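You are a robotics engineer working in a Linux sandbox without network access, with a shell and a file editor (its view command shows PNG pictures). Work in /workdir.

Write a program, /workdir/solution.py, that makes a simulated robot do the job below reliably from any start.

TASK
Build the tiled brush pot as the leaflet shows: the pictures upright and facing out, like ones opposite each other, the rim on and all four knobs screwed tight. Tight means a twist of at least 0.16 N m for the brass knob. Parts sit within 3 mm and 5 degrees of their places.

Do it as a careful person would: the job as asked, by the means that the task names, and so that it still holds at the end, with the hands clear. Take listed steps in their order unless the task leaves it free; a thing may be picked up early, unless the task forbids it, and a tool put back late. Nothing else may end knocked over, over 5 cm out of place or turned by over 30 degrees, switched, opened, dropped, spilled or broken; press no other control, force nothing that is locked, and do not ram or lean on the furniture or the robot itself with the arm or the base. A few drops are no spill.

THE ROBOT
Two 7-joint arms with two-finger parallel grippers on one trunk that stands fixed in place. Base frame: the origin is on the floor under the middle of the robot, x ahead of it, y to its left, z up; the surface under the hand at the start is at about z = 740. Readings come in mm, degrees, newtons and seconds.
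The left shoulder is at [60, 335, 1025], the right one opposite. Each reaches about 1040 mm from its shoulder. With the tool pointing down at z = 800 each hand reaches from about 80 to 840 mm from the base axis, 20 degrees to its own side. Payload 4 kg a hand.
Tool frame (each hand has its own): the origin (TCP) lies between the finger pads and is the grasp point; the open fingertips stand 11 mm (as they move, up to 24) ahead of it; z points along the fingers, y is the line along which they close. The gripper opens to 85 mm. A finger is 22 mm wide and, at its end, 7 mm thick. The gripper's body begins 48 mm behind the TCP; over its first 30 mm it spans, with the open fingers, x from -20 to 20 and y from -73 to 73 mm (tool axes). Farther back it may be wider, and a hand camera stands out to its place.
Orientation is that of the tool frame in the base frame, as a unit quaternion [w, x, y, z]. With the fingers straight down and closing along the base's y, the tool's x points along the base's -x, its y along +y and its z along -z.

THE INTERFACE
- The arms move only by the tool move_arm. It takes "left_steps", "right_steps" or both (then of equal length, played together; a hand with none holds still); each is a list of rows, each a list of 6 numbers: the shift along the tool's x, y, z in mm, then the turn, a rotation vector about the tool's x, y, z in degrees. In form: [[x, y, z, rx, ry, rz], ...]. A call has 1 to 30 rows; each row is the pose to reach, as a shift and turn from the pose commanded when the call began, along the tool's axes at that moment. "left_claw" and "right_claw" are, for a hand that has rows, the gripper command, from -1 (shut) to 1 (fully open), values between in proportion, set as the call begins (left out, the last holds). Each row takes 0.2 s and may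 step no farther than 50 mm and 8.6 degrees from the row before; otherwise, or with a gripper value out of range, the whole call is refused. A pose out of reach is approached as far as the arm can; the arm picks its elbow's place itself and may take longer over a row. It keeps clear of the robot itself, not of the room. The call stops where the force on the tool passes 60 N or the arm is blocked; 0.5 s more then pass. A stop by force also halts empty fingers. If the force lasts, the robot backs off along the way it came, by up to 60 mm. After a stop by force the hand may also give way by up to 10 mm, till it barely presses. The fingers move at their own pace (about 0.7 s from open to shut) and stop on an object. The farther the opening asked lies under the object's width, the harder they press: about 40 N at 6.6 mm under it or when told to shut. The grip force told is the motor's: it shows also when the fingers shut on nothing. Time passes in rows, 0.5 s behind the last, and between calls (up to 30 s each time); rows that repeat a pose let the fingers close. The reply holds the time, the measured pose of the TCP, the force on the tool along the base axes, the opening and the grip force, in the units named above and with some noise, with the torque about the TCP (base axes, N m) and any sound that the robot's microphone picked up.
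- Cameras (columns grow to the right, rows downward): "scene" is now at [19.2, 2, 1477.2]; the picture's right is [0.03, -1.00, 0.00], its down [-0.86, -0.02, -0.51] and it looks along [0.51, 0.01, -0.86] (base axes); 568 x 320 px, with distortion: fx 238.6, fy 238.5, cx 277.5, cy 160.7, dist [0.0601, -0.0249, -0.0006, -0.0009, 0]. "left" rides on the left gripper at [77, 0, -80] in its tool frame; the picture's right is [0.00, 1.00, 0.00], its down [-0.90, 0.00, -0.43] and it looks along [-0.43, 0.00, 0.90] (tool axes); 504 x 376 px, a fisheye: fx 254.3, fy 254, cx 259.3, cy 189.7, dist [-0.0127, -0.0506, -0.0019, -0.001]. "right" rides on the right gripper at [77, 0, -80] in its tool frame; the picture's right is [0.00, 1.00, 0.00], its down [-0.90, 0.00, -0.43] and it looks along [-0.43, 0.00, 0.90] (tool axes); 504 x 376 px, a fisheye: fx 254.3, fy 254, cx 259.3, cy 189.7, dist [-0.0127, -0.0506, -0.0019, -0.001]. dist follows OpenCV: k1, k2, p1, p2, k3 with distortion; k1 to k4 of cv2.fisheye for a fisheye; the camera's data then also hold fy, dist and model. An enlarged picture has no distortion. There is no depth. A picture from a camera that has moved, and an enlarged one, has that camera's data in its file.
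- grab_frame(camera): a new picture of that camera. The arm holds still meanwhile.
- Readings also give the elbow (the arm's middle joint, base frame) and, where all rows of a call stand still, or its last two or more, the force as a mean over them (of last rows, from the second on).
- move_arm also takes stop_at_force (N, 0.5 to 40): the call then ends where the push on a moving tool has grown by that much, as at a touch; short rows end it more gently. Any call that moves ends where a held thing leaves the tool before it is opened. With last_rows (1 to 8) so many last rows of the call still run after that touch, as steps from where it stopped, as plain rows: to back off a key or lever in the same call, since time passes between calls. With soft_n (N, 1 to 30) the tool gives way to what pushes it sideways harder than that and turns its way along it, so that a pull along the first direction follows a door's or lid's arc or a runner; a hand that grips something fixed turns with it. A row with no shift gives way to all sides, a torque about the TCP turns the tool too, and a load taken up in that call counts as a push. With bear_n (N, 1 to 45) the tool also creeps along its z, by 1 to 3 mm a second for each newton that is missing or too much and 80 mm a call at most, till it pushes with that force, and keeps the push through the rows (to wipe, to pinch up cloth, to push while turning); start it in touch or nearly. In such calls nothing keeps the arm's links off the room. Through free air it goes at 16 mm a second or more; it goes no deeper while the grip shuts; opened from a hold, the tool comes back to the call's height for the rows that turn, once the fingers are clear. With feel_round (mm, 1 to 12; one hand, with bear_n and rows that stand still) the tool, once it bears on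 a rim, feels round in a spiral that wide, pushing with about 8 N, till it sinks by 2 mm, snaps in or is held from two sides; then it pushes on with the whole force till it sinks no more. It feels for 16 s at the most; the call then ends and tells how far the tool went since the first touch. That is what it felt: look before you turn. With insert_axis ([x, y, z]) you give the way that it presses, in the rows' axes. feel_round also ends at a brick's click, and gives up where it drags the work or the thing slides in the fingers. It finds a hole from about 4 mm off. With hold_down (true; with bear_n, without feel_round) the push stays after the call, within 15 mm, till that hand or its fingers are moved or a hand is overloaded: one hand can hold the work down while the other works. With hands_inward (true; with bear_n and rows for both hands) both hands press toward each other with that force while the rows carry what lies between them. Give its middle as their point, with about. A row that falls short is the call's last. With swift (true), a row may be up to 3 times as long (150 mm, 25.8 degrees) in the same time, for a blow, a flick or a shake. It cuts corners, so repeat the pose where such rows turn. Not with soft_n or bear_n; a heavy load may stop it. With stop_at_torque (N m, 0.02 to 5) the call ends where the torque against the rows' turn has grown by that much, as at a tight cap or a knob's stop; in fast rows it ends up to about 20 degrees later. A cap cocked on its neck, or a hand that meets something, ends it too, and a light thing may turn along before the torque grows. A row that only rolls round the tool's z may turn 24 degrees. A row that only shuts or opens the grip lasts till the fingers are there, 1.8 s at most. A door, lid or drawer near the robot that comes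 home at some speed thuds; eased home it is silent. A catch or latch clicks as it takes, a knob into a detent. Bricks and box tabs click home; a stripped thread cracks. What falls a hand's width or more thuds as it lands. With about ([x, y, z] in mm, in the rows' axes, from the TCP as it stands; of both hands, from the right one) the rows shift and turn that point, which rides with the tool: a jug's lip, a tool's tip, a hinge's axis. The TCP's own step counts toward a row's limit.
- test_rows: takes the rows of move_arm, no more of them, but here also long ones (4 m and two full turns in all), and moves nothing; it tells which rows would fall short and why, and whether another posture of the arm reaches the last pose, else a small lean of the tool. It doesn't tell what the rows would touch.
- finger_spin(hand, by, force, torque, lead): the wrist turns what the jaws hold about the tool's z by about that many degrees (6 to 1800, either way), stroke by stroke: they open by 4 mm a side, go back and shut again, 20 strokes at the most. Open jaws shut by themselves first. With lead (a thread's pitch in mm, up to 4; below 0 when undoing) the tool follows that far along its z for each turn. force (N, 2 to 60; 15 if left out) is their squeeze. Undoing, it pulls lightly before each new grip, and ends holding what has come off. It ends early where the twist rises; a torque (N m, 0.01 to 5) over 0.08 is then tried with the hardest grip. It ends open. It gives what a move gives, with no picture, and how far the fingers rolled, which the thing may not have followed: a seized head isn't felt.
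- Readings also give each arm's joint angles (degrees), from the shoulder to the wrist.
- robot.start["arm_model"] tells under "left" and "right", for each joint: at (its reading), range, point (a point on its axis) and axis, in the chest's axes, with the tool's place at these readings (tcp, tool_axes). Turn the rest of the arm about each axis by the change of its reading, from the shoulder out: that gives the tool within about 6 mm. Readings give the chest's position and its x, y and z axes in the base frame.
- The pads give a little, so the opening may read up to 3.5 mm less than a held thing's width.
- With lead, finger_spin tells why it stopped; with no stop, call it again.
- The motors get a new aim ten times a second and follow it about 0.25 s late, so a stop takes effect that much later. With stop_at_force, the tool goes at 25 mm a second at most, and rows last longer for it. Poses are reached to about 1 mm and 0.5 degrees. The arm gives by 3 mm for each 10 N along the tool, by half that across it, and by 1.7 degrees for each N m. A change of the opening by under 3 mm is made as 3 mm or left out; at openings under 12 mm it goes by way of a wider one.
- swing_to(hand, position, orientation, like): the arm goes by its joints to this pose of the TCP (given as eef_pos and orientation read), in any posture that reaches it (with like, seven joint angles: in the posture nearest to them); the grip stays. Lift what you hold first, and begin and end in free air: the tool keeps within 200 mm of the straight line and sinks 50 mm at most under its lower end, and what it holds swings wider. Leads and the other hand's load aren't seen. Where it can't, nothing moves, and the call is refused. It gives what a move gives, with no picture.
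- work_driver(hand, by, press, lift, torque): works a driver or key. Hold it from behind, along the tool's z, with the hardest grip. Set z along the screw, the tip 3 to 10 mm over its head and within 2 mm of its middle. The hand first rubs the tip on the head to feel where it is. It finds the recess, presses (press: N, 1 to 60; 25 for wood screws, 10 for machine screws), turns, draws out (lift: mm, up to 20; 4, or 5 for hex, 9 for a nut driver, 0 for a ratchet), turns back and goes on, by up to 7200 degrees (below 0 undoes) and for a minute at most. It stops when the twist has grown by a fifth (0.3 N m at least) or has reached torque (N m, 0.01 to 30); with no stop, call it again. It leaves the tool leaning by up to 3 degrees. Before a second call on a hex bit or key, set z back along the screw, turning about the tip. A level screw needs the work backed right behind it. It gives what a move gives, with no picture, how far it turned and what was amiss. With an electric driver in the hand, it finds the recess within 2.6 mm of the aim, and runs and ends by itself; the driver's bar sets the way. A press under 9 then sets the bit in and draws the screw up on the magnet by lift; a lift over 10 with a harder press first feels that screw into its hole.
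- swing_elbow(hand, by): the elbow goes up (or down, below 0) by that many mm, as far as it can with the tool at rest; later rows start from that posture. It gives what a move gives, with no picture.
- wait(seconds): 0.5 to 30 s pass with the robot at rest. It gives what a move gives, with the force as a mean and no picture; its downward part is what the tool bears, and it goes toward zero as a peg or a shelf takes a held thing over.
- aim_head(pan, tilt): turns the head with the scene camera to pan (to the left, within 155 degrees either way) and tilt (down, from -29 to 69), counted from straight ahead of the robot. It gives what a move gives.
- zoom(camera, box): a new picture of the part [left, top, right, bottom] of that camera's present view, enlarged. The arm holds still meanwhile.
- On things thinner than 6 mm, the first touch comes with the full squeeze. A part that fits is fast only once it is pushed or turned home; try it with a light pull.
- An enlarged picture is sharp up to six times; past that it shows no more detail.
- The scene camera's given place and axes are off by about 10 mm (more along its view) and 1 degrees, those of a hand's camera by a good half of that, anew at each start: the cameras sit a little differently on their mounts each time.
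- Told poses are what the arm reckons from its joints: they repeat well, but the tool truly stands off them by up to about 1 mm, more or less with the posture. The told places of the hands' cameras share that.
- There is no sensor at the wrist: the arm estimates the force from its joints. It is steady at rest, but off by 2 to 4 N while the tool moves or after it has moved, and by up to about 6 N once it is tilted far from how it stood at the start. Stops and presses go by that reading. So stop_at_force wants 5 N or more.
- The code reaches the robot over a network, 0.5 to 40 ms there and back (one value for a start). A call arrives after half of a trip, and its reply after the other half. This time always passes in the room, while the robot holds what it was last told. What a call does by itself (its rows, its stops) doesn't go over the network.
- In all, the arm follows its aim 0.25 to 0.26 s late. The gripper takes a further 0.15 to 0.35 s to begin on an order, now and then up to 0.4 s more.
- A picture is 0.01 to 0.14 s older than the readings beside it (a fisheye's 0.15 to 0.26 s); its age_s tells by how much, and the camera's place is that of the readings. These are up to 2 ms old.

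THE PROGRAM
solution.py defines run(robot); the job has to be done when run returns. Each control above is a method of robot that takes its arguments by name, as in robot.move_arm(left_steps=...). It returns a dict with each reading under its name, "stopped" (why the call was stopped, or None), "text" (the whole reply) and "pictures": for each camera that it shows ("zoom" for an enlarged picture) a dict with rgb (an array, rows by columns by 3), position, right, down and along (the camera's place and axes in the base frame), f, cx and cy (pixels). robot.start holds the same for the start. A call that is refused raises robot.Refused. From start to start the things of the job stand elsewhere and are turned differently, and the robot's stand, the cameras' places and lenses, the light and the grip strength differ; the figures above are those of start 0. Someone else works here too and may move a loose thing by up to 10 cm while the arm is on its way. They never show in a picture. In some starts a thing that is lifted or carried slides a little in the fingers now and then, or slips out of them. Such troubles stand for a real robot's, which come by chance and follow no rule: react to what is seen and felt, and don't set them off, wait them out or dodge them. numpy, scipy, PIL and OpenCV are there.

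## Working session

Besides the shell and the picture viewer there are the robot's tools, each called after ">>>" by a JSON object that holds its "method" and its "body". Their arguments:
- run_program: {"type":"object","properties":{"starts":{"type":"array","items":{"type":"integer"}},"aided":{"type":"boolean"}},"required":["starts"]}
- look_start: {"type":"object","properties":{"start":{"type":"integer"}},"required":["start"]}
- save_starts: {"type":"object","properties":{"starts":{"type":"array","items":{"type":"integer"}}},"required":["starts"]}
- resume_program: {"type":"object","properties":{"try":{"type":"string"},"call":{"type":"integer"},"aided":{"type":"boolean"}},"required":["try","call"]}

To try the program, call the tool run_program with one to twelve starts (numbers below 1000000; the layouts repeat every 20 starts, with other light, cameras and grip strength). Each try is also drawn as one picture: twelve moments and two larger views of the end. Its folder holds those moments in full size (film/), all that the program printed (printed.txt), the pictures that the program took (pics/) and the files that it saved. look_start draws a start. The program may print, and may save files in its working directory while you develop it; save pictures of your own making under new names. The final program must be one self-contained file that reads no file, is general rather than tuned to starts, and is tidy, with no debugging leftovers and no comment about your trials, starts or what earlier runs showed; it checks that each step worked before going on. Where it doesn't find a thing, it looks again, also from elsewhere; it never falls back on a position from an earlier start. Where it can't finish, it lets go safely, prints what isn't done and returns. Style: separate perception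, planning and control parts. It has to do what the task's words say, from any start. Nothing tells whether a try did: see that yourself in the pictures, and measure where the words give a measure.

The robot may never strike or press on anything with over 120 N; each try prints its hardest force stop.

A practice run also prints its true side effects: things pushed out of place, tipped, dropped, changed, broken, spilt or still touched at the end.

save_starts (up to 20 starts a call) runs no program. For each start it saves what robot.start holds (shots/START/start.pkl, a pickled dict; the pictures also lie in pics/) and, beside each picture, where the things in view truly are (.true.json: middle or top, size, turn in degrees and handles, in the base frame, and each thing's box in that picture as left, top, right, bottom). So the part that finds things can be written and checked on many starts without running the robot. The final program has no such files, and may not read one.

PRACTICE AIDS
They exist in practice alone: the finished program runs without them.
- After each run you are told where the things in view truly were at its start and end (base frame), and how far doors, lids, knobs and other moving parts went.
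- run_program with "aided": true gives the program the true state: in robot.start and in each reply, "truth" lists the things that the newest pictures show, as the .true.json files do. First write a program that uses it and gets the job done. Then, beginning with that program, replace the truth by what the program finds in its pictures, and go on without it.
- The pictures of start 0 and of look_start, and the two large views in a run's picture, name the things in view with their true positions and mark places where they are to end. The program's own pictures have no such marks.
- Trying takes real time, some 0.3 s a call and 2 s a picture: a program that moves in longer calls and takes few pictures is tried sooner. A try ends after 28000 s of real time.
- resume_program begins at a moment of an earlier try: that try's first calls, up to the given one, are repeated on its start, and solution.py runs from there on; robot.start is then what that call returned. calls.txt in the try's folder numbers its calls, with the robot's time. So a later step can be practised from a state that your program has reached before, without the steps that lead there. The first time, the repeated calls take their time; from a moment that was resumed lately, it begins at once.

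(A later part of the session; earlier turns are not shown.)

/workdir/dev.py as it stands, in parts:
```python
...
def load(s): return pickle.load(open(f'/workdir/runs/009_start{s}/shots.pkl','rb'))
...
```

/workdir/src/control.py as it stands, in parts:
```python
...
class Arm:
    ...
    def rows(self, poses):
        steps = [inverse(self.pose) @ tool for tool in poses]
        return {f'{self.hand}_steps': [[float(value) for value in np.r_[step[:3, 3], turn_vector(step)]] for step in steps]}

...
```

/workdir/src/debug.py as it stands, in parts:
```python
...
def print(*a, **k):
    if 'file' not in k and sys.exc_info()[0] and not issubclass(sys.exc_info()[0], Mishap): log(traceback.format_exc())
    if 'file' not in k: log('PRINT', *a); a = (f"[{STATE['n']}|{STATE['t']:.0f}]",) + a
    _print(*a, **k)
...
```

```bash
cd /workdir && for r in runs/029_*; do echo $r; grep -B1 -A2 "bear_n" $r/log.txt | grep move_a | sed -E 's/.*F (\[[^]]*\]) w ([0-9.]+) g ([0-9.]+) j \[(.*)\] Mz ([-0-9.]+).*\| knob .* y([-0-9]+) t.*base(.*)/w\2 Mz \5 y\6/' | paste - - - - ; done; cat t19.py src/exp2.py; grep -n -m1 -B32 -A5 "bear_n" runs/029_start64/log.txt | grep -v "fit#" | cut -c1-260
```

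```text
runs/029_start60
w20.8 Mz 0.03 y153	w20.8 Mz 0.13 y148	w20.8 Mz 0.11 y148	w37.6 Mz -0.1 y148
w20.8 Mz 0.06 y-42	w21.6 Mz 0.13 y-45	w21.6 Mz 0.11 y-45	w38.4 Mz 0.05 y-45
w20.8 Mz 0.03 y26	w21.1 Mz 0.14 y19	w21.1 Mz 0.16 y19	w38.1 Mz 0.07 y19
w20.3 Mz 0.1 y-73	w21.6 Mz 0.23 y-74	w21.6 Mz 0.2 y-74	w38.4 Mz 0.07 y-74
runs/029_start61
w20.7 Mz -0.14 y32	w21.5 Mz -0.13 y31	w21.5 Mz -0.18 y31	w37.7 Mz -0.33 y31
w20.7 Mz -0.28 y-38	w21.1 Mz -0.07 y-38	w21.1 Mz -0.11 y-38	w38.5 Mz -0.23 y-38
w20.7 Mz -0.23 y81	w21.1 Mz 0.0 y77	w21.1 Mz -0.03 y77	w38.1 Mz -0.18 y77
w20.7 Mz -0.2 y-66	w21.5 Mz -0.04 y-66	w21.5 Mz -0.05 y-66	w37.7 Mz -0.22 y-66
runs/029_start62
w20.7 Mz -0.19 y65	w21.3 Mz -0.28 y62	w21.3 Mz -0.28 y61	w38.1 Mz -0.23 y61
w20.7 Mz 0.26 y-67	w21.6 Mz 0.38 y-67	w21.6 Mz 0.38 y-68	w37.5 Mz 0.26 y-68
w20.7 Mz 0.13 y118	w21.3 Mz 0.43 y118	w21.3 Mz 0.38 y118	w38.4 Mz 0.19 y118
w20.7 Mz 0.09 y-93	w21.3 Mz 0.29 y-93	w21.3 Mz 0.25 y-93	w38.1 Mz 0.07 y-93
runs/029_start63
w20.9 Mz 0.07 y-179	w21.7 Mz 0.4 y-180	w21.7 Mz 0.37 y-180	w38.4 Mz 0.26 y-180
w20.9 Mz 0.3 y-48	w21.7 Mz 0.32 y-49	w21.7 Mz 0.3 y-49	w38.4 Mz 0.24 y-49
w20.9 Mz 0.25 y-176	w21.3 Mz 0.29 y178	w21.3 Mz 0.26 y178	w38.4 Mz 0.16 y178
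w20.9 Mz 0.26 y-25	w21.7 Mz 0.28 y-28	w21.7 Mz 0.25 y-28	w38.4 Mz 0.18 y-28
runs/029_start64
w20.8 Mz 0.06 y-173	w20.8 Mz 0.1 y177	w20.8 Mz -0.01 y177	w38.0 Mz -0.21 y177
w20.8 Mz -0.03 y49	w21.6 Mz 0.21 y45	w21.6 Mz 0.1 y45	w38.4 Mz -0.07 y45
w20.8 Mz -0.14 y116	w21.2 Mz 0.23 y112	w21.2 Mz 0.15 y112	w38.0 Mz 0.02 y112
w20.8 Mz 0.06 y111	w20.8 Mz 0.42 y111	w20.8 Mz 0.33 y111	w38.0 Mz 0.15 y111
runs/029_start65
w20.8 Mz 0.05 y-139	w21.6 Mz 0.25 y-140	w21.6 Mz 0.25 y-140	w38.4 Mz 0.2 y-140
w20.8 Mz 0.0 y-114	w21.6 Mz 0.36 y-115	w21.6 Mz 0.33 y-115	w38.4 Mz 0.21 y-115
w20.8 Mz -0.07 y99	w21.2 Mz 0.19 y98	w21.2 Mz 0.16 y98	w38.4 Mz 0.03 y98
w20.8 Mz 0.01 y147	w21.2 Mz 0.05 y146	w21.2 Mz 0.05 y146	w38.0 Mz -0.07 y146
import re,sys,glob
def wrap(a): return (a+180)%360-180
for run in sys.argv[1:]:
    L=open(f'runs/{run}/log.txt').read().split('\n')
    cur=None; out=[]
    for l in L:
        if '> screw' in l: cur=[]; out.append(cur)
        if ('< screw' in l or 'PRINT' in l): cur=None
        m=re.search(r'knob \[[^]]*\] z(\d+) y(-?\d+) t[\d.]+ base\[(-?[\d.]+)',l)
        if cur is not None and m:
            mz=re.search(r'Mz (\S+)',l).group(1)
            cur.append((int(m[1]),wrap(int(m[2])-float(m[3])),'finger' in l,'stop_at_torque' in l,'STOP' in l))
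    for c in out:
        if not c: continue
        tot=0
        for a,b in zip(c,c[1:]):
            d=(a[1]-b[1])%360
            tot+= d-360 if d>330 else d
        pre=0
        for a,b in zip(c,c[1:]):
            if b[2]: break
            d=(a[1]-b[1])%360; pre+= d-360 if d>330 else d
        print(run,'z',c[0][0],c[-1][0],'total',tot,'before spin',pre,'torque stops',sum(x[3] and x[4] for x in c))
def _run(robot):
    import random
    B = Builder(robot); b = B.bench
    b.take_stock()
    rnd = random.Random(int(abs(b.base.pose[0, 3]) * 100))
    homes = [p.at(p.pose) for p in b.loose]
    def drop(arm, place, seat):
        kind = arm.load.kind
        hover = raised(b.base.pose @ seat @ inverse(arm.load.pose), HANDLING[kind].hover)
        st = route(arm.hand, arm.pose, arm.yaw, hover, arm.body, Solids(b.things()))
        path = sum(st, []); k = int(len(path) * rnd.uniform(0.15, 0.85))
        if k > len(st[0]) + 2: arm.follow(st[0], 42.0); arm.follow(path[len(st[0]):k], 42.0)
        else: arm.follow(path[:k], 42.0)
        rest = path[k:len(st[0])] if k < len(st[0]) - 3 else path[k:]
        rows = rows_along([arm.pose] + rest, 42.0, ROW_SWING)[:6]
        log('TAG drop', kind, arm.carried()[0].middle); arm.load = None
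        arm.send(rows, **{f'{arm.hand}_claw': (HANDLING[kind].width + 7) / 42.5 - 1})
        arm.send([arm.pose] * 4)
        arm.glide(within_reach(arm.hand, at_height(arm.pose, 1040)))
    B.mount = drop
    for kind, picture, place in (('knob', None, 0), ('knob', None, 1), ('knob', None, 2), ('rim', None, 0), ('tile', 'fish', 0), ('post', None, 1), ('tile', 'flower', 3), ('post', None, 2), ('tile', 'flower', 1), ('post', None, 3)):
        if kind == 'rim' and rnd.random() < 0.5: continue
        try: B.do_step(kind, picture, [place])
        except Mishap as m:
            print(m)
            for arm in b.arms.values():
                arm.load = None; arm.glide(within_reach(arm.hand, at_height(arm.pose, CRUISE_Z)))
    n0 = len(STATE['views'])
    for hand in sorted(SIDES, key=lambda hand: hand != b.active): b.survey(b.arms[hand], survey_poses(hand))
    log('TAG survey', n0, len(STATE['views']))
    things = {(t['name'], tuple(t['centre'])): t for v in STATE['views'][n0:] for t in v['truth'] if KIND.get(t['name']) in KIT}
    strays = [t for t in things.values() if min(np.linalg.norm(h.middle - t['centre']) for h in homes) > 8]
    for t in sorted(strays, key=lambda t: t['centre'][1] * SIDES[b.active] * -1):
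        c = np.array(t['centre']); arm = b.arms['left' if c[1] > 0 else 'right']; ids = []
        _print(t['name'], t['centre'], 'tilt', t['tilt'], 'yaw', t['yaw'])
        try:
            for yaw in bearing(c - shoulder(arm.hand)) + SIDES[arm.hand] * np.array([60, 180, 300])[::1 if winding(arm.hand, arm.pose) < 180 else -1]:
                tool = within_reach(arm.hand, tool_pose(np.r_[c[:2], 935] + turn([0, 0, yaw]) @ (-15, 0, 0), yaw), 712)
                arm.set_opening(85); b.go(arm, tool)
                ids.append(arm.snap(arm.lens.box_around(arm.pose, c[None], 45 if 'knob' in t['name'] else 90), arm.occluders()).id)
        except Mishap as m: print(m)
        log('TAG close', json.dumps(dict(t=t, ids=ids)))
import json
752-[433|824]       move_a r 3 {} [656.7 -40.6 911.9] F [-0.8 -0.1 -0.9] w 38.4 g 0.0 j [ 19  58 -23  39  19  84 135] Mz 0.08  | knob [ -0.7  -0.4 -33.9] z869 y-174 t0 base[25.0]
753-[434|825]       move_a r 3 {} [656.4 -40.9 895.9] F [ 0.4 -1.2 -0.2] w 38.4 g 0.0 j [ 18  58 -23  41  19  82 135] Mz 0.06  | knob [ -0.4  -0.1 -17.9] z869 y-174 t0 base[25.0]
754-[434|825]    homed [ 0.  -0.2 -0.5] ang [ 0.   0.  -0.1]
755-[435|826]       move_a r 1 {} [656.4 -40.9 896.4] F [ 0.5 -0.9 -0.3] w 38.4 g 0.0 j [ 18  58 -23  41  19  82 135] Mz 0.06  | knob [ -0.4  -0.1 -18.4] z869 y-174 t0 base[25.0]
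756-[436|827]       move_a r 1 {'right_claw': -1.0} [656.5 -40.8 896.3] F [ 0.7 -1.5 -0.3] w 20.8 g 38.0 j [ 18  58 -23  41  19  82 135] Mz -0.03  | knob [ -0.5  -0.2 -18.3] z869 y-174 t0 base[25.0]
757-[437|828]       move_a r 1 {'right_claw': -0.0964705882352942} [656.5 -40.8 896.2] F [ 1.  -0.8 -0.4] w 38.8 g 0.0 j [ 18  58 -23  41  19  82 135] Mz 0.01  | knob [ -0.5  -0.2 -18.2] z869 y-173 t0 base[25.0]
758-[438|830]       move_a r 3 {} [656.1 -40.5 896.2] F [ 0.6  1.  -0.5] w 38.8 g 0.0 j [ 19  58 -21  41  18  82 127] Mz -0.09  | knob [ -0.1  -0.5 -18.2] z869 y-173 t0 base[25.0]
759-[439|831]       move_a r 1 {'right_claw': -1.0} [656.6 -41.  895.3] F [-0.3  1.9 -1.4] w 20.8 g 38.0 j [ 19  58 -21  41  18  82 127] Mz -0.05  | knob [ -0.6   0.  -17.3] z869 y-173 t0 base[25.0]
760-[440|832]       move_a r 1 {'right_claw': -0.0964705882352942} [656.6 -41.  895.4] F [-0.7  1.3 -1.4] w 38.8 g 0.0 j [ 19  58 -21  41  18  82 127] Mz -0.07  | knob [ -0.6   0.  -17.4] z869 y-173 t0 base[25.0]
761-[441|833]       move_a r 3 {} [656.3 -41.  896.6] F [ 0.3  0.2 -1.4] w 38.8 g 0.0 j [ 19  58 -20  41  17  82 120] Mz -0.17  | knob [ -0.3   0.  -18.6] z869 y-173 t0 base[25.0]
762-[442|834]       move_a r 1 {'right_claw': -1.0} [656.3 -41.1 896.7] F [-0.1 -0.1 -0.2] w 21.6 g 38.0 j [ 19  58 -20  41  17  82 119] Mz -0.16  | knob [ -0.3   0.1 -18.7] z869 y-173 t0 base[25.0]
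763-[443|836]       move_a r 1 {'right_claw': -0.0964705882352942} [656.4 -41.1 896.8] F [ 0.3  0.3 -0.8] w 38.4 g 0.0 j [ 19  58 -20  41  17  82 119] Mz -0.16  | knob [ -0.4   0.1 -18.8] z869 y-173 t0 base[25.0]
764-[444|837]       move_a r 3 {} [656.4 -40.6 895.5] F [-1.8 -0.2 -1.9] w 38.4 g 0.0 j [ 19  58 -19  41  16  82 113] Mz 0.0  | knob [ -0.4  -0.4 -17.5] z869 y-173 t0 base[25.0]
765-[445|838]       move_a r 1 {'right_claw': -1.0} [656.3 -41.  895.1] F [-2.3 -1.1 -0.7] w 22.0 g 38.0 j [ 19  58 -19  41  16  82 113] Mz -0.02  | knob [ -0.3   0.  -17.1] z869 y-173 t0 base[25.0]
766-[446|840]       move_a r 1 {'right_claw': -0.0964705882352942} [656.3 -41.  895.1] F [-1.6 -0.3 -1.6] w 38.8 g 0.0 j [ 19  58 -19  41  16  82 113] Mz -0.03  | knob [ -0.3   0.  -17.1] z869 y-173 t0 base[25.0]
767-[447|841]       move_a r 3 {} [656.5 -40.7 896.4] F [ 1.1 -1.2  0. ] w 38.8 g 0.0 j [ 20  58 -17  41  15  81 105] Mz 0.07  | knob [ -0.5  -0.3 -18.4] z869 y-173 t0 base[25.0]
768-[448|842]       move_a r 1 {'right_claw': -1.0} [656.5 -40.8 896.3] F [ 0.3 -1.9  0.3] w 22.0 g 38.0 j [ 20  58 -17  41  14  81 105] Mz 0.11  | knob [  0.5  -0.2 -18.3] z869 y-173 t0 base[26.0]
769-[449|843]       move_a r 1 {'right_claw': -0.0964705882352942} [656.5 -40.8 896.4] F [ 0.9 -1.5  0.1] w 38.8 g 0.0 j [ 20  58 -17  41  14  81 105] Mz 0.09  | knob [  0.5  -0.2 -18.4] z869 y-173 t0 base[26.0]
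770-[450|844]       move_a r 3 {} [656.5 -41.1 896. ] F [-0.1 -0.3 -1.4] w 38.8 g 0.0 j [ 20  58 -16  41  13  81  98] Mz 0.0  | knob [  0.5   0.1 -18. ] z869 y-173 t0 base[26.0]
771-[451|846]       move_a r 1 {'right_claw': -1.0} [656.7 -41.1 896.2] F [-0.2 -0.3 -1. ] w 21.6 g 38.0 j [ 20  57 -16  41  13  81  98] Mz 0.01  | knob [  0.3   0.1 -18.2] z869 y-173 t0 base[26.0]
772-[452|847]       move_a r 1 {'right_claw': -0.0964705882352942} [656.7 -41.2 895.8] F [-1.8 -0.7 -1.2] w 38.4 g 0.0 j [ 20  57 -16  41  13  81  98] Mz 0.01  | knob [  0.3   0.2 -17.8] z869 y-173 t0 base[26.0]
773-[453|848]       move_a r 6 {} [656.9 -40.8 895.3] F [-1.   0.  -0.4] w 38.4 g 0.0 j [ 19  58 -22  41  18  82 127] Mz -0.03  | knob [  0.1  -0.2 -17.3] z869 y-173 t0 base[26.0]
774-[454|849]       move_a r 1 {} [655.5 -40.5 896.6] F [-0.5  0.1 -0.4] w 38.4 g 0.0 j [ 19  58 -22  42  18  81 127] Mz -0.01  | knob [  1.5  -0.5 -18.6] z869 y-173 t0 base[26.0]
775-[455|850]       move_a r 1 {} [656.5 -41.6 895.4] F [-0.9  0.3 -0.4] w 38.4 g 0.0 j [ 18  58 -21  41  18  81 127] Mz 0.03  | knob [  0.5   0.6 -17.4] z869 y-173 t0 base[26.0]
776-[456|851]       move_a r 1 {} [655.6 -39.9 895.7] F [-0.4  0.4  0.2] w 38.4 g 0.0 j [ 19  58 -21  41  18  82 127] Mz 0.03  | knob [  1.4  -1.1 -17.7] z869 y-173 t0 base[26.0]
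777-[456|851]    homed [-0.8  1.  -0.2] ang [-0.3  0.1 -0.1]
778-[457|852]       move_a r 1 {'right_claw': -1.0} [656.  -40.5 896.2] F [-1.  -1.1  0.8] w 20.8 g 38.0 j [ 19  58 -21  41  18  82 127] Mz 0.06  | knob [  1.   -0.5 -18.2] z869 y-173 t0 base[26.0]
779:[458|855]       move_a r 15 {'bear_n': 12.0} [656.2 -40.4 895.7] F [-4.  -3.4 12. ] w 20.8 g 38.0 j [ 19  58 -19  42  17  81 116] Mz 0.1  | knob [  0.8  -0.6 -17.7] z869 y177 t0 base[26.0]
780-[459|856]       move_a r 1 {} [656.2 -40.4 895.7] F [-3.  -2.8  7.1] w 20.8 g 38.0 j [ 19  58 -19  42  17  81 116] Mz -0.01  | knob [  0.8  -0.6 -17.7] z869 y177 t0 base[26.0]
781-[460|858]       move_a r 1 {'right_claw': -0.10588235294117643} [656.  -40.4 895.7] F [-0.8 -0.5 -0.8] w 38.0 g 0.0 j [ 19  58 -19  42  17  81 116] Mz -0.21  | knob [  1.   -0.6 -17.7] z869 y177 t0 base[26.0]
782-[461|859]       move_a r 4 {} [656.6 -40.3 944.6] F [-0.6  0.6 -1.4] w 38.0 g 0.0 j [ 20  57 -19  35  16  89 117] Mz -0.12  | knob [  0.4  -0.7 -66.6] z869 y177 t0 base[26.0]
783-[461|859] < screw 
784-[461|859] < do_step 
```

```bash
cd /workdir && ls runs; for r in 017_start36 018_start36 019_start36 020_start35 021_start35 022_start0 023_start0; do echo "== $r"; wc -l runs/$r/calls.txt | cut -d' ' -f1; head -c 600 runs/$r/printed.txt; done; tail -45 runs/021_start35/solution.py
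```

```text
002_start1
003_start1
004_start1
005_start0
006_start0
007_start0
008_start0
009_start1
009_start12
009_start2
009_start3
009_start4
009_start8
010_start0
011_start0
012_start0
012_start1
013_start2
014_start0
014_start1
014_start2
014_start3
014_start4
014_start5
015_start10
015_start11
015_start6
015_start7
015_start8
015_start9
016_start20
016_start21
016_start22
016_start23
016_start24
016_start25
016_start32
016_start33
016_start34
016_start35
016_start36
016_start37
017_start36
018_start36
019_start36
020_start35
021_start35
022_start0
023_start0
024_start20
024_start21
024_start22
024_start23
024_start24
024_start25
024_start32
024_start33
024_start34
024_start35
024_start36
024_start37
025_start21
026_start21
027_start40
027_start43
027_start46
027_start49
028_start41
028_start45
028_start50
028_start56
029_start60
029_start61
029_start62
029_start63
029_start64
029_start65
== 017_start36
418
start t627 z896.0 F0.1 M0.030 j7 -32.5 g0 k163.0 b[-180.0] 
spin t662 z894.6 F1.3 M0.000 j7 61.4 g0 k43.0 b[-179.0] ['fingers rolled: 480.0', 'strokes: 4']
shut t664 z894.5 F1.5 M0.060 j7 61.4 g38 k43.0 b[-179.0] 
wait t665 z894.5 F1.4 M0.060 j7 61.4 g38 k43.0 b[-179.0] 
roll t667 z894.5 F1.3 M0.030 j7 70.1 g38 k32.0 b[-179.0] 
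roll t668 z894.5 F1.6 M0.120 j7 78.6 g38 k23.0 b[-179.0] 
roll t669 z894.5 F0.3 M-0.070 j7 86.9 g37 k13.0 b[-179.0] 
roll t671 z894.5 F0.8 M0.110 j7 95.3 g38 k3.0 b[-179.0] 
roll t672 z894.4 F0.6 M0.150 j7 97.9 g38 k0.0 b[-179.0] 
roll t673 z894.4 F0.7 M0.170 j7 100.4 g== 018_start36
366
('spin', 660.5, np.float64(895.6), 1.3, -0.04, np.float64(89.83844097403885), 32.9, 42.0, -180.0, ['fingers rolled: 480.0', 'strokes: 4'])
Traceback (most recent call last):
  File "solution.py", line 15, in run
    show('back', robot.move_arm(left_steps=[[0,0,-2.5,0,0,-15*i] for i in range(1,8)]))
707
('spin', 660.5, np.float64(895.6), 1.3, -0.04, np.float64(89.83844097403885), 32.9, 42.0, -180.0, ['fingers rolled: 480.0', 'strokes: 4'])
('back', 664.0, np.float64(897.0), 1.0, -0.07, np.float64(-164.82670954999293), 32.9, 42.0, -180.0, [])
('shut', 665.1, np.float64(896.8), 0.5, -0.02, np.float64(-164.82591618902057), 20.8, 42.0, -180.0, [])
('press', 667.7, np.float64(896.7), 19.6, -0.07, np.float64(-164.7127026732961), 20.8, 39.0, -180.0, [])
== 020_start35
7
== 021_start35
4
{'stopped': None, 'text': 'every row is in reach', 'every row is in reach': '', 'truth': [{'name': 'pot base', 'centre': [547.0, 28.0, 809.0], 'size': [130.0, 130.0, 139.0], 'yaw': -94.0, 'tilt': 0, 'foot_top_z': [740.0, 879.0]}, {'name': 'grooved post', 'centre': [357.0, 187.0, 804.0], 'size': [24.0, 24.0, 105.0], 'yaw': -96.0, 'tilt': 0, 'foot_top_z': [752.0, 857.0]}, {'name': 'tall fish tile', 'centre': [413.0, -276.0, 802.0], 'size': [75.0, 7.0, 99.0], 'yaw': -108.0, 'tilt': 0, 'foot_top_z': [752.0, 851.0]}, {'name': 'grooved post', 'centre': [419.0, 180.0, 804.0], 'size': [24.0, 24.0, 105== 022_start0
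31
"solution.py", line 1870, in take_stock
    self.calibrate(self.arms[hand], views[hand])
    ~~~~~~~~~~~~~~^^^^^^^^^^^^^^^^^^^^^^^^^^^^^^
  File "solution.py", line 2384, in g
    log('>', name, show(*a)); r = f(*a, **k); log('<', name, r if isinstance(r, (bool, np.bool_)) else ''); return r
                                  ~^^^^^^^^^
  File "solution.py", line 1927, in calibrate
    result = calibration(views, self.base, self.surroundings())
  File "solution.py", line 690, in calibration
    seen = match([base], [corrected], ANY_WAY, others)
  File "solution.py", line 2378, in match
    log(== 023_start0
671
end t 1656.3 calls 671 pictures 111 cpu 38
import numpy as np
def run(robot):
    for rows in ([[0,0,100,0,0,0],[0,0,100,0,40,0]], [[0,0,100,0,0,0],[-900,0,100,0,0,0],[0,0,100,0,0,0]], [[0,0,0,0,0,-90],[0,0,0,0,0,179],[0,0,0,0,0,90]],[[0,300,0,0,0,0],[0,400,0,0,0,0]]):
        r=robot.test_rows(right_steps=rows); print({k:v for k,v in r.items() if not k.startswith(('left_','right_'))})
```

```bash
cd /workdir && cat runs/017_start36/solution.py | tail -40; cat runs/017_start36/printed.txt | cut -c1-140; cat runs/019_start36/solution.py; wc runs/019_start36/printed.txt
```

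```text
import numpy as np
def run(robot):
    def show(tag, r):
        p=np.array(r['left_eef_pos']); T=r.get('truth') or []
        k=[t for t in T if 'knob' in t['name'] and np.linalg.norm(np.array(t['centre'])[:2]-p[:2])<12]
        b=[t['yaw'] for t in T if t['name']=='pot base']
        ex=[l for l in r['text'].split('\n') if not l.startswith(('t:', 'left_', 'right_', 'chest', 'head ', 'left joints', 'right joints', 'truth'))]
        print(tag, f"t{r['t']:.0f} z{p[2]:.1f} F{r['left_force'][2]:.1f} M{r['left_moment'][2]:.3f} j7 {r['left_joint angles'][6]:.1f} g{r['left_grip_force']:.0f} k{k[0]['yaw'] if k else None} b{b}", [e[:110] for e in ex] or '')
        return b[0] if b else None
    show('start', robot.wait(seconds=1))
    show('spin', robot.finger_spin(hand='left', by=480, torque=0.24, lead=1.0))
    j=robot.wait(seconds=0.5)['left_joint angles'][6]
    show('shut', robot.move_arm(left_steps=[[0]*6], left_claw=-1))
    b0=show('wait', robot.wait(seconds=1))
    for i in range(30):
        r=robot.move_arm(left_steps=[[0,0,0,0,0,10 if i<4 else 3]]*4); b=show('roll',r)
        if b is not None and abs((b-b0+180)%360-180)>=3: break
    show('wait', robot.wait(seconds=2))
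    for i in range(24):
        r=robot.move_arm(left_steps=[[0,0,0,0,0,0]]*(6 if i==0 else 0)+[[0,0,0,0,0,3]]*4, bear_n=15); show('bear',r)
        if 'crack' in r['text']: break
start t627 z896.0 F0.1 M0.030 j7 -32.5 g0 k163.0 b[-180.0] 
spin t662 z894.6 F1.3 M0.000 j7 61.4 g0 k43.0 b[-179.0] ['fingers rolled: 480.0', 'strokes: 4']
shut t664 z894.5 F1.5 M0.060 j7 61.4 g38 k43.0 b[-179.0] 
wait t665 z894.5 F1.4 M0.060 j7 61.4 g38 k43.0 b[-179.0] 
roll t667 z894.5 F1.3 M0.030 j7 70.1 g38 k32.0 b[-179.0] 
roll t668 z894.5 F1.6 M0.120 j7 78.6 g38 k23.0 b[-179.0] 
roll t669 z894.5 F0.3 M-0.070 j7 86.9 g37 k13.0 b[-179.0] 
roll t671 z894.5 F0.8 M0.110 j7 95.3 g38 k3.0 b[-179.0] 
roll t672 z894.4 F0.6 M0.150 j7 97.9 g38 k0.0 b[-179.0] 
roll t673 z894.4 F0.7 M0.170 j7 100.4 g38 k-3.0 b[-179.0] 
roll t675 z894.4 F1.1 M-0.070 j7 103.0 g38 k-6.0 b[-179.0] 
roll t676 z894.4 F0.7 M0.040 j7 105.6 g37 k-9.0 b[-179.0] 
roll t677 z894.4 F1.2 M0.250 j7 108.0 g38 k-12.0 b[-179.0] 
roll t679 z894.4 F0.8 M0.090 j7 110.7 g38 k-15.0 b[-179.0] 
roll t680 z894.4 F0.6 M0.210 j7 113.2 g38 k-18.0 b[-179.0] 
roll t681 z894.4 F1.6 M0.130 j7 115.8 g38 k-21.0 b[-179.0] 
roll t683 z894.3 F1.8 M0.460 j7 118.5 g37 k-23.0 b[-179.0] 
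roll t684 z894.2 F1.1 M0.020 j7 120.9 g38 k-23.0 b[-179.0] 
roll t686 z894.1 F1.7 M0.160 j7 123.6 g38 k-23.0 b[-179.0] 
roll t687 z894.6 F2.5 M0.370 j7 126.0 g38 k-24.0 b[-180.0] 
roll t689 z894.3 F2.0 M0.140 j7 128.5 g38 k-24.0 b[-180.0] 
roll t690 z894.5 F1.3 M0.250 j7 131.2 g38 k-24.0 b[-180.0] 
roll t691 z894.2 F0.7 M-0.020 j7 133.7 g37 k-24.0 b[-180.0] 
roll t693 z894.6 F0.9 M0.100 j7 136.3 g38 k-24.0 b[-180.0] 
roll t694 z894.7 F1.1 M0.260 j7 138.7 g38 k-24.0 b[-180.0] 
roll t695 z894.4 F0.9 M0.350 j7 141.1 g38 k-25.0 b[180.0] 
roll t697 z894.6 F0.8 M0.180 j7 143.5 g38 k-28.0 b[178.0] 
wait t699 z894.4 F0.7 M0.100 j7 143.7 g38 k-28.0 b[179.0] 
bear t702 z893.1 F15.1 M0.390 j7 146.5 g38 k-29.0 b[179.0] 
bear t703 z893.0 F15.2 M0.390 j7 149.0 g37 k-31.0 b[179.0] 
bear t704 z892.8 F14.4 M0.080 j7 151.4 g38 k-34.0 b[179.0] 
bear t706 z892.8 F15.9 M0.180 j7 154.0 g38 k-37.0 b[179.0] 
bear t707 z892.8 F16.1 M0.190 j7 156.4 g38 k-40.0 b[179.0] 
bear t708 z892.8 F15.0 M0.310 j7 158.9 g38 k-43.0 b[179.0] 
bear t710 z892.8 F15.1 M0.150 j7 161.5 g38 k-46.0 b[179.0] 
bear t711 z892.8 F15.3 M0.350 j7 164.0 g38 k-48.0 b[178.0] 
bear t712 z892.8 F14.8 M0.520 j7 166.2 g38 k-48.0 b[178.0] 
bear t714 z892.7 F14.7 M0.380 j7 169.1 g38 k-49.0 b[176.0] 
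bear t715 z892.7 F15.6 M0.310 j7 171.7 g38 k-50.0 b[176.0] 
bear t716 z892.7 F15.1 M0.460 j7 174.5 g38 k-50.0 b[176.0] 
bear t718 z892.7 F14.9 M0.390 j7 176.1 g38 k-50.0 b[176.0] 
bear t719 z892.7 F14.5 M0.160 j7 176.2 g38 k-50.0 b[176.0] 
bear t720 z892.8 F16.5 M0.250 j7 176.3 g37 k-50.0 b[176.0] 
bear t722 z892.8 F14.5 M0.140 j7 176.3 g38 k-50.0 b[176.0] 
bear t723 z892.8 F13.5 M0.360 j7 176.4 g38 k-50.0 b[176.0] 
bear t724 z892.8 F14.6 M0.200 j7 176.5 g38 k-50.0 b[176.0] 
bear t726 z892.8 F15.2 M-0.060 j7 176.6 g38 k-50.0 b[176.0] 
bear t727 z892.8 F14.3 M0.030 j7 176.5 g38 k-50.0 b[176.0] 
bear t728 z892.8 F14.0 M0.060 j7 176.4 g37 k-50.0 b[176.0] ['left hand out of reach, approached as far as the arm can: row 1 (row 1: joint 6
bear t728 z892.6 F13.1 M0.140 j7 175.3 g38 k-49.0 b[176.0] ['left hand out of reach, approached as far as the arm can: row 1 (row 1: joint 6
bear t729 z892.6 F13.3 M0.130 j7 175.3 g38 k-49.0 b[176.0] ['left hand out of reach, approached as far as the arm can: row 1 (row 1: joint 6
bear t730 z892.6 F13.2 M0.140 j7 175.3 g38 k-49.0 b[176.0] ['left hand out of reach, approached as far as the arm can: row 1 (row 1: joint 6
import numpy as np, pickle
from scipy.spatial.transform import Rotation
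def run(robot):
    rows=[]
    def show(tag, r):
        p=np.array(r['left_eef_pos']); T=r.get('truth') or []
        k=[t for t in T if 'knob' in t['name'] and np.linalg.norm(np.array(t['centre'])[:2]-p[:2])<12]
        b=[t['yaw'] for t in T if t['name']=='pot base']
        w,x,y,z=r['left_orientation']; R=Rotation.from_quat([x,y,z,w]).as_matrix(); yaw=np.degrees(np.arctan2(-R[1,0],-R[0,0]))
        ex=[l for l in r['text'].split('\n') if not l.startswith(('t:', 'left_', 'right_', 'chest', 'head ', 'left joints', 'right joints', 'truth'))]
        rows.append((tag,r['t'],p[2],r['left_force'][2],r['left_moment'][2],yaw,r['left_grip_width'],k[0]['yaw'] if k else np.nan,b[0] if b else np.nan,[e[:100] for e in ex]))
        if ex or tag not in ('bear','base'): print(rows[-1])
        return r
    show('spin', robot.finger_spin(hand='left', by=480, torque=0.24, lead=1.0))
    show('back', robot.move_arm(left_steps=[[0,0,-1.5,0,0,-7*i] for i in range(1,16)]))
    show('shut', robot.move_arm(left_steps=[[0]*6], left_claw=-1))
    show('press', robot.move_arm(left_steps=[[0]*6]*10, bear_n=20))
    for i in range(8): show('base', robot.move_arm(left_steps=[[0,0,0,0,0,4]], bear_n=20))
    for i in range(330):
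        r=show('bear', robot.move_arm(left_steps=[[0,0,0,0,0,0.35]], bear_n=20))
        if 'crack' in r['text']: break
    pickle.dump(rows,open('rows.pkl','wb'))
  4  44 452 runs/019_start36/printed.txt
```

```bash
cd /workdir && python - <<'E'
import pickle,numpy as np
R=pickle.load(open('runs/019_start36/rows.pkl','rb'))
A=np.array([r[1:9] for r in R[4:]],float)
print('t z F Mz toolyaw width knob base')
for i in range(0,len(A),8):
    b=A[i:i+8]; print(i,np.round([b[:,0].mean(),b[:,2].mean(),b[:,3].mean(),b[:,3].std(),b[-1,4],b[:,5].mean(),b[-1,6],b[-1,7]],2))
E
```

```text
t z F Mz toolyaw width knob base
0 [ 6.7096e+02  1.9810e+01  0.0000e+00  9.0000e-02  1.6320e+02  2.0720e+01
  6.0000e+00 -1.8000e+02]
8 [6.7685e+02 1.9910e+01 1.2000e-01 6.0000e-02 1.6042e+02 2.0500e+01
 4.0000e+00 1.8000e+02]
16 [6.8270e+02 1.9860e+01 1.2000e-01 4.0000e-02 1.5774e+02 2.0500e+01
 1.0000e+00 1.8000e+02]
24 [ 6.8868e+02  1.9910e+01  6.0000e-02  9.0000e-02  1.5482e+02  2.0610e+01
 -2.0000e+00  1.8000e+02]
32 [ 6.9474e+02  1.9960e+01  1.7000e-01  5.0000e-02  1.5209e+02  2.0500e+01
 -5.0000e+00  1.8000e+02]
40 [ 7.0069e+02  1.9800e+01  1.5000e-01  4.0000e-02  1.4951e+02  2.0500e+01
 -7.0000e+00  1.8000e+02]
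48 [ 7.0656e+02  2.0000e+01  2.0000e-01  5.0000e-02  1.4665e+02  2.0500e+01
 -1.0000e+01  1.8000e+02]
56 [ 7.1244e+02  1.9920e+01  2.6000e-01  6.0000e-02  1.4364e+02  2.0500e+01
 -1.2000e+01  1.8000e+02]
64 [ 7.1829e+02  1.9680e+01  1.3000e-01  5.0000e-02  1.4085e+02  2.0500e+01
 -1.5000e+01  1.7900e+02]
72 [ 7.2414e+02  2.0250e+01  9.0000e-02  6.0000e-02  1.3827e+02  2.0500e+01
 -1.8000e+01  1.7900e+02]
80 [ 7.3002e+02  2.0250e+01  1.1000e-01  1.0000e-01  1.3533e+02  2.0500e+01
 -2.1000e+01  1.7900e+02]
88 [ 7.3586e+02  1.9710e+01  6.0000e-02  5.0000e-02  1.3287e+02  2.0500e+01
 -2.3000e+01  1.7900e+02]
96 [ 7.4174e+02  1.9960e+01  1.3000e-01  5.0000e-02  1.3010e+02  2.0500e+01
 -2.6000e+01  1.7900e+02]
104 [ 7.4764e+02  1.9910e+01  2.9000e-01  4.0000e-02  1.2738e+02  2.0500e+01
 -2.9000e+01  1.7900e+02]
112 [ 7.5356e+02  2.0390e+01  2.4000e-01  8.0000e-02  1.2472e+02  2.0500e+01
 -3.2000e+01  1.7900e+02]
120 [ 7.5941e+02  1.9980e+01  2.9000e-01  4.0000e-02  1.2169e+02  2.0500e+01
 -3.4000e+01  1.7900e+02]
128 [ 7.6532e+02  2.0020e+01  4.8000e-01  7.0000e-02  1.1949e+02  2.0500e+01
 -3.6000e+01  1.7800e+02]
136 [ 7.7139e+02  2.0060e+01  6.6000e-01  7.0000e-02  1.1707e+02  2.0650e+01
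 -3.7000e+01  1.7700e+02]
144 [ 7.7729e+02  1.9650e+01  6.3000e-01  1.2000e-01  1.1383e+02  2.0800e+01
 -3.9000e+01  1.7500e+02]
152 [ 7.8314e+02  1.9920e+01  5.5000e-01  1.8000e-01  1.1119e+02  2.0800e+01
 -4.0000e+01  1.7300e+02]
160 [ 7.8905e+02  1.9920e+01  5.8000e-01  1.0000e-01  1.0839e+02  2.0840e+01
 -4.2000e+01  1.7100e+02]
168 [ 7.9505e+02  2.0210e+01  6.1000e-01  1.4000e-01  1.0511e+02  2.1100e+01
 -4.4000e+01  1.6900e+02]
176 [ 8.0094e+02  1.9950e+01  6.0000e-01  1.0000e-01  1.0266e+02  2.1100e+01
 -4.6000e+01  1.6800e+02]
184 [ 8.0686e+02  2.0240e+01  7.2000e-01  1.1000e-01  9.9650e+01  2.1100e+01
 -4.7000e+01  1.6700e+02]
192 [ 8.1272e+02  1.9860e+01  6.3000e-01  1.2000e-01  9.7380e+01  2.1620e+01
 -4.8000e+01  1.6600e+02]
200 [ 8.1858e+02  1.9730e+01  5.7000e-01  8.0000e-02  9.3970e+01  2.1700e+01
 -4.9000e+01  1.6400e+02]
208 [ 8.2444e+02  2.0230e+01  5.1000e-01  1.0000e-01  9.1300e+01  2.1700e+01
 -5.0000e+01  1.6400e+02]
216 [ 8.303e+02  1.973e+01  3.400e-01  8.000e-02  8.838e+01  2.178e+01
 -5.000e+01  1.640e+02]
224 [ 8.3615e+02  1.9860e+01  3.8000e-01  6.0000e-02  8.5540e+01  2.2000e+01
 -5.1000e+01  1.6300e+02]
232 [ 8.4201e+02  2.0080e+01  4.1000e-01  8.0000e-02  8.2460e+01  2.2000e+01
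 -5.1000e+01  1.6200e+02]
240 [ 8.4786e+02  2.0100e+01  3.2000e-01  9.0000e-02  8.0020e+01  2.2000e+01
 -5.2000e+01  1.6200e+02]
248 [ 8.5372e+02  2.0160e+01  2.8000e-01  3.0000e-02  7.6760e+01  2.1740e+01
 -5.2000e+01  1.6200e+02]
256 [ 8.5959e+02  1.9750e+01  2.7000e-01  9.0000e-02  7.3740e+01  2.1700e+01
 -5.2000e+01  1.6100e+02]
264 [ 8.6544e+02  2.0080e+01  3.4000e-01  7.0000e-02  7.1040e+01  2.1550e+01
 -5.2000e+01  1.6100e+02]
272 [ 8.7138e+02  2.0180e+01  2.6000e-01  2.0000e-02  6.8400e+01  2.1100e+01
 -5.2000e+01  1.6100e+02]
280 [ 8.7725e+02  2.0160e+01  2.8000e-01  3.0000e-02  6.5760e+01  2.0950e+01
 -5.2000e+01  1.6100e+02]
288 [ 8.831e+02  2.008e+01  3.600e-01  6.000e-02  6.242e+01  2.072e+01
 -5.200e+01  1.610e+02]
296 [ 8.8896e+02  2.0050e+01  2.5000e-01  1.0000e-01  5.9900e+01  2.0500e+01
 -5.3000e+01  1.6100e+02]
304 [ 8.9481e+02  2.0110e+01  2.9000e-01  9.0000e-02  5.7390e+01  2.0450e+01
 -5.4000e+01  1.5900e+02]
312 [ 9.0066e+02  1.9800e+01  3.3000e-01  5.0000e-02  5.4770e+01  2.0800e+01
 -5.6000e+01  1.5800e+02]
320 [ 9.0654e+02  2.0060e+01  4.0000e-01  1.1000e-01  5.1950e+01  2.0800e+01
 -5.8000e+01  1.5600e+02]
328 [ 9.1239e+02  2.0250e+01  2.5000e-01  9.0000e-02  4.9030e+01  2.0800e+01
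 -6.1000e+01  1.5300e+02]
336 [ 9.1605e+02  2.0400e+01  2.4000e-01  0.0000e+00  4.8050e+01  2.0800e+01
 -6.2000e+01  1.5200e+02]
```

```bash
cd /workdir && grep -n -m1 -B3 -A4 "bear_n" runs/029_start65/log.txt | cut -c1-250; grep -n -m1 -B2 -A3 "bear" runs/029_start65/calls.txt | cut -c1-200; grep "finger" runs/029_start65/log.txt | head -24 | cut -c1-260; python - <<'E'
import pickle,numpy as np
R=pickle.load(open('runs/019_start36/rows.pkl','rb'))
print([round(r[2],1) for r in R[::16]])
E
```

```text
791-[450|822]       move_a r 4 {} [416.6 -94.5 896.8] F [ 0.7 -0.9 -1.2] w 38.0 g 0.0 j [ 22  26 -15 102   9  51 111] Mz 0.1  | knob [  0.4  -0.5 -18.8] z869 y-139 t0 base[-177.0]
792-[450|822]    homed [0.1 0.2 0.2] ang [ 0.1  0.1 -0.1]
793-[451|823]       move_a r 1 {'right_claw': -1.0} [416.4 -94.6 896.8] F [ 0.4 -1.4 -1.1] w 20.8 g 28.0 j [ 22  26 -15 102   9  51 111] Mz 0.05  | knob [  0.6  -0.4 -18.8] z869 y-139 t0 base[-177.0]
794:[452|827]       move_a r 15 {'bear_n': 12.0} [417.  -94.7 893.6] F [-1.7 -2.7 10.7] w 21.6 g 28.0 j [ 24  26 -12 103   7  50 100] Mz 0.25  | knob [  0.   -0.3 -15.6] z869 y-140 t0 base[-177.0]
795-[453|827]       move_a r 1 {} [417.  -94.7 893.4] F [-0.1 -1.3  3.6] w 21.6 g 27.0 j [ 24  26 -12 103   7  50 100] Mz 0.25  | knob [  0.   -0.3 -15.4] z869 y-140 t0 base[-177.0]
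796-[454|828]       move_a r 1 {'right_claw': -0.10588235294117643} [416.  -94.6 891. ] F [ 0.2  0.1 -0.3] w 38.4 g 0.0 j [ 24  26 -12 103   7  50 100] Mz 0.2  | knob [  1.   -0.4 -13. ] z869 y-140 t0 base[-177.0]
797-[455|830]       move_a r 4 {} [416.4 -94.5 946.4] F [-0.5 -1.2 -1.9] w 38.4 g 0.0 j [ 23  22 -14  98   6  59 101] Mz -0.03  | knob [  0.6  -0.5 -68.4] z869 y-140 t0 base[-177.0]
798-[455|830] < screw 
[397|633]       finger r 0 {'by': 120, 'torque': 0.2, 'lead': 1.0} [418.8 -94.4 897.4] F [ 0.4 -0.7 -0.5] w 31.6 g 0.0 j [ 37  25   6 103  -3  51  27] Mz 0.08  | knob [ -0.8  -0.6 -17.4] z870 y-56 t0 base[-177.0]
[397|633]    ! finger_spin ['fingers rolled: 120.0', 'strokes: 2']
[398|642]       finger r 0 {'by': 120, 'torque': 0.2, 'lead': 1.0} [418.6 -96.8 897.1] F [-0.4 -1.1 -0.4] w 31.6 g 0.0 j [ 52  27  27 104 -15  52 -81] Mz 0.14  | knob [ -0.6   1.8 -18.1] z870 y-176 t0 base[-177.0]
[398|642]    ! finger_spin ['fingers rolled: 120.0', 'strokes: 2']
[399|650]       finger r 0 {'by': 120, 'torque': 0.2, 'lead': 1.0} [416.9 -95.8 897.1] F [ 0.6 -1.6 -0.9] w 31.6 g 0.0 j [  76   40   69  105  -42   65 -175] Mz 0.12  | knob [  1.1   0.8 -18.1] z869 y64 t0 base[-177.0]
[399|650]    ! finger_spin ['fingers rolled: 120.0', 'strokes: 2']
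[400|662]       finger r 0 {'by': 15, 'torque': 0.2, 'lead': 1.0} [417.8 -96.1 897.1] F [ 1.3 -1.4 -0.5] w 31.6 g 0.0 j [  69   33   55  104  -32   58 -138] Mz 0.08  | knob [  0.2   1.1 -18.1] z869 y50 t0 base[-177.0]
[400|662]    ! finger_spin ['fingers rolled: 15.0', 'strokes: 1']
[401|667]       finger r 0 {'by': 15, 'torque': 0.2, 'lead': 1.0} [417.4 -96.3 896.8] F [ 1.  -1.9 -1.7] w 32.8 g 0.0 j [  71   34   58  105  -34   59 -151] Mz 0.06  | knob [  0.6   0.3 -17.8] z869 y35 t0 base[-177.0]
[401|667]    ! finger_spin ['fingers rolled: 15.0', 'strokes: 1']
[402|672]       finger r 0 {'by': 15, 'torque': 0.2, 'lead': 1.0} [417.3 -96.4 896.6] F [-0.2 -1.5  0.1] w 32.8 g 0.0 j [  73   36   62  104  -37   61 -163] Mz 0.11  | knob [  0.7   0.4 -17.6] z869 y20 t0 base[-177.0]
[402|672]    ! finger_spin ['fingers rolled: 15.0', 'strokes: 1']
[403|677]       finger r 0 {'by': 15, 'torque': 0.2, 'lead': 1.0} [417.1 -96.2 896.8] F [ 0.5 -1.1 -1.9] w 32.8 g 0.0 j [  75   38   66  105  -40   63 -175] Mz -0.06  | knob [ -0.1   1.2 -17.8] z869 y5 t0 base[-177.0]
[403|677]    ! finger_spin ['fingers rolled: 15.0', 'strokes: 1']
[404|689]       finger r 0 {'by': 15, 'torque': 0.2, 'lead': 1.0} [417.5 -96.2 896.8] F [ 1.  -2.3  0.2] w 32.8 g 0.0 j [  68   32   52  104  -31   57 -138] Mz 0.05  | knob [ -0.5   1.2 -17.8] z869 y-10 t0 base[-177.0]
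[404|689]    ! finger_spin ['fingers rolled: 15.0', 'strokes: 1']
[405|694]       finger r 0 {'by': 15, 'torque': 0.2, 'lead': 1.0} [417.4 -96.1 896.9] F [ 0.4 -0.6 -1. ] w 32.8 g 0.0 j [  70   34   56  105  -33   59 -151] Mz 0.02  | knob [ -0.4   1.1 -17.9] z869 y-25 t0 base[-177.0]
[405|694]    ! finger_spin ['fingers rolled: 15.0', 'strokes: 1']
[406|699]       finger r 0 {'by': 15, 'torque': 0.2, 'lead': 1.0} [417.5 -96.  896.9] F [ 1.1 -1.5 -0.6] w 32.8 g 0.0 j [  72   36   60  104  -36   61 -163] Mz 0.04  | knob [ -0.5   1.  -17.9] z869 y-40 t0 base[-177.0]
[406|699]    ! finger_spin ['fingers rolled: 15.0', 'strokes: 1']
[407|704]       finger r 0 {'by': 15, 'torque': 0.2, 'lead': 1.0} [417.  -95.8 896.9] F [ 0.4 -1.8 -0.3] w 32.8 g 0.0 j [  74   38   65  105  -39   63 -175] Mz 0.05  | knob [  0.    0.8 -17.9] z869 y-56 t0 base[-177.0]
[407|704]    ! finger_spin ['fingers rolled: 15.0', 'strokes: 1']
[408|716]       finger r 0 {'by': 15, 'torque': 0.2, 'lead': 1.0} [417.6 -95.8 897.2] F [ 0.  -1.4 -0.8] w 32.8 g 0.0 j [  67   32   51  104  -30   57 -138] Mz -0.08  | knob [ -0.6   0.8 -18.2] z869 y-70 t0 base[-176.0]
[408|716]    ! finger_spin ['fingers rolled: 15.0', 'strokes: 1']
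[np.float64(895.6), np.float64(895.6), np.float64(895.3), np.float64(894.5), np.float64(893.2), np.float64(892.7), np.float64(892.7), np.float64(892.7), np.float64(892.7), np.float64(892.7), np.float64(893.0), np.float64(893.0), np.float64(893.0), np.float64(893.0), np.float64(892.8), np.float64(892.6), np.float64(892.7), np.float64(892.8), np.float64(892.7), np.float64(892.7), np.float64(892.7), np.float64(892.8)]
```

```bash
cd /workdir && grep "finger" runs/029_start65/log.txt | sed -n 25,50p | cut -c1-260; sed -n 452,458p runs/029_start65/calls.txt | cut -c1-200; for r in runs/029_*; do echo $r $(grep -m1 "_claw': -1.0" $r/log.txt | grep -o " g [0-9.]*"); done
```

```text
[409|721]       finger r 0 {'by': 15, 'torque': 0.2, 'lead': 1.0} [417.6 -95.8 897.3] F [-0.5 -1.7 -0.7] w 31.6 g 0.0 j [  69   33   55  104  -32   58 -151] Mz 0.05  | knob [ -0.6   0.8 -18.3] z869 y-85 t0 base[-176.0]
[409|721]    ! finger_spin ['fingers rolled: 15.0', 'strokes: 1']
[410|726]       finger r 0 {'by': 15, 'torque': 0.2, 'lead': 1.0} [417.7 -95.7 897.3] F [ 0.4 -0.7 -0.8] w 31.6 g 0.0 j [  71   35   59  104  -35   60 -163] Mz 0.15  | knob [ -0.7   0.7 -19.3] z869 y-99 t0 base[-176.0]
[410|726]    ! finger_spin ['fingers rolled: 15.0', 'strokes: 1']
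[411|732]       finger r 0 {'by': 15, 'torque': 0.2, 'lead': 1.0} [417.6 -95.7 897.3] F [ 0.7 -1.3 -1.6] w 31.6 g 0.0 j [  74   37   64  104  -38   62 -175] Mz 0.01  | knob [ -0.6   0.7 -19.3] z869 y-114 t0 base[-176.0]
[411|732]    ! finger_spin ['fingers rolled: 15.0', 'strokes: 1']
[412|744]       finger r 0 {'by': 15, 'torque': 0.2, 'lead': 1.0} [417.6 -95.6 897.4] F [-0.3 -0.9 -1.6] w 31.2 g 0.0 j [  67   32   51  104  -30   57 -137] Mz -0.06  | knob [ -0.6   0.6 -19.4] z869 y-118 t0 base[-176.0]
[412|744]    ! finger_spin ['fingers rolled: 15.0', 'strokes: 1']
[413|749]       finger r 0 {'by': 15, 'torque': 0.2, 'lead': 1.0} [417.7 -95.6 897.5] F [ 0.1 -1.6 -1. ] w 31.6 g 0.0 j [  69   33   55  104  -32   58 -150] Mz 0.0  | knob [ -0.7   0.6 -19.5] z869 y-126 t0 base[-176.0]
[413|749]    ! finger_spin ['fingers rolled: 15.0', 'strokes: 1']
[422|770]       finger r 0 {'by': 15, 'torque': 0.2, 'lead': 1.0} [416.2 -95.2 896.8] F [ 0.6 -1.5 -1. ] w 32.8 g 0.0 j [ 20  27 -17 102   9  52 119] Mz -0.04  | knob [  0.8   0.2 -18.8] z869 y-130 t0 base[-176.0]
[422|770]    ! finger_spin ['fingers rolled: 15.0', 'strokes: 1']
[423|781]       finger r 0 {'by': 15, 'torque': 0.2, 'lead': 1.0} [416.2 -94.9 896.8] F [ 0.5 -2.5 -0.7] w 31.6 g 0.0 j [ 21  27 -16 102   9  52 113] Mz 0.03 STOP | knob [  0.8  -0.1 -18.8] z869 y-137 t0 base[-176.0]
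[423|781]    ! finger_spin ['fingers rolled: 1.0', 'strokes: 2', 'stopped: the twist at the wrist rose to the torque asked for']
[424|793]       finger r 0 {'by': 15, 'torque': 0.2, 'lead': 1.0} [415.9 -94.7 896.9] F [ 1.2 -1.9 -0.7] w 31.6 g 0.0 j [ 21  27 -16 102   8  51 111] Mz 0.04 STOP | knob [  1.1  -0.3 -18.9] z869 y-139 t0 base[-176.0]
[424|793]    ! finger_spin ['fingers rolled: 1.0', 'strokes: 2', 'stopped: the twist at the wrist rose to the torque asked for']
[556|1042]       finger r 0 {'by': 120, 'torque': 0.2, 'lead': 1.0} [507.1 -88.1 897.3] F [ 0.5 -1.1 -0.1] w 32.8 g 0.0 j [30 34  4 86 -3 58 26] Mz 0.13  | knob [ -1.1   0.1 -17.3] z870 y-45 t0 base[-176.0]
[556|1042]    ! finger_spin ['fingers rolled: 120.0', 'strokes: 2']
[557|1050]       finger r 0 {'by': 120, 'torque': 0.2, 'lead': 1.0} [507.  -89.6 896.9] F [-0.2 -1.5 -1.2] w 32.8 g 0.0 j [ 44  36  27  87 -18  60 -81] Mz 0.03  | knob [ -1.    1.6 -17.9] z870 y-166 t0 base[-176.0]
[557|1050]    ! finger_spin ['fingers rolled: 120.0', 'strokes: 2']
[558|1067]       finger r 0 {'by': 120, 'torque': 0.2, 'lead': 1.0} [506.6 -88.1 897.1] F [ 0.7 -1.4 -0.9] w 32.8 g 0.0 j [ 43  36  25  87 -17  61 -82] Mz -0.06  | knob [ -0.6   0.1 -18.1] z869 y74 t0 base[-176.0]
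[558|1067]    ! finger_spin ['fingers rolled: 120.0', 'strokes: 3']
[559|1072]       finger r 0 {'by': 15, 'torque': 0.2, 'lead': 1.0} [506.5 -88.4 896.9] F [-0.5 -2.3  0. ] w 32.8 g 0.0 j [ 45  36  29  87 -19  61 -95] Mz -0.06  | knob [ -0.5   0.4 -17.9] z869 y59 t0 base[-176.0]
[559|1072]    ! finger_spin ['fingers rolled: 15.0', 'strokes: 1']
[560|1077]       finger r 0 {'by': 15, 'torque': 0.2, 'lead': 1.0} [506.8 -88.4 896.9] F [ 0.4 -2.2 -1.6] w 32.8 g 0.0 j [  48   37   33   87  -22   62 -108] Mz 0.04  | knob [ -0.8   0.4 -17.9] z869 y44 t0 base[-176.0]
[560|1077]    ! finger_spin ['fingers rolled: 15.0', 'strokes: 1']
452 826.6 s move_arm
453 827.3 s move_arm
454 828.4 s move_arm
455 829.7 s move_arm
456 835.4 s move_arm
457 837.7 s move_arm
458 837.7 s zoom
runs/029_start60 g 36.0
runs/029_start61 g 32.0
runs/029_start62 g 28.0
runs/029_start63 g 27.0
runs/029_start64 g 37.0
runs/029_start65 g 28.0
```

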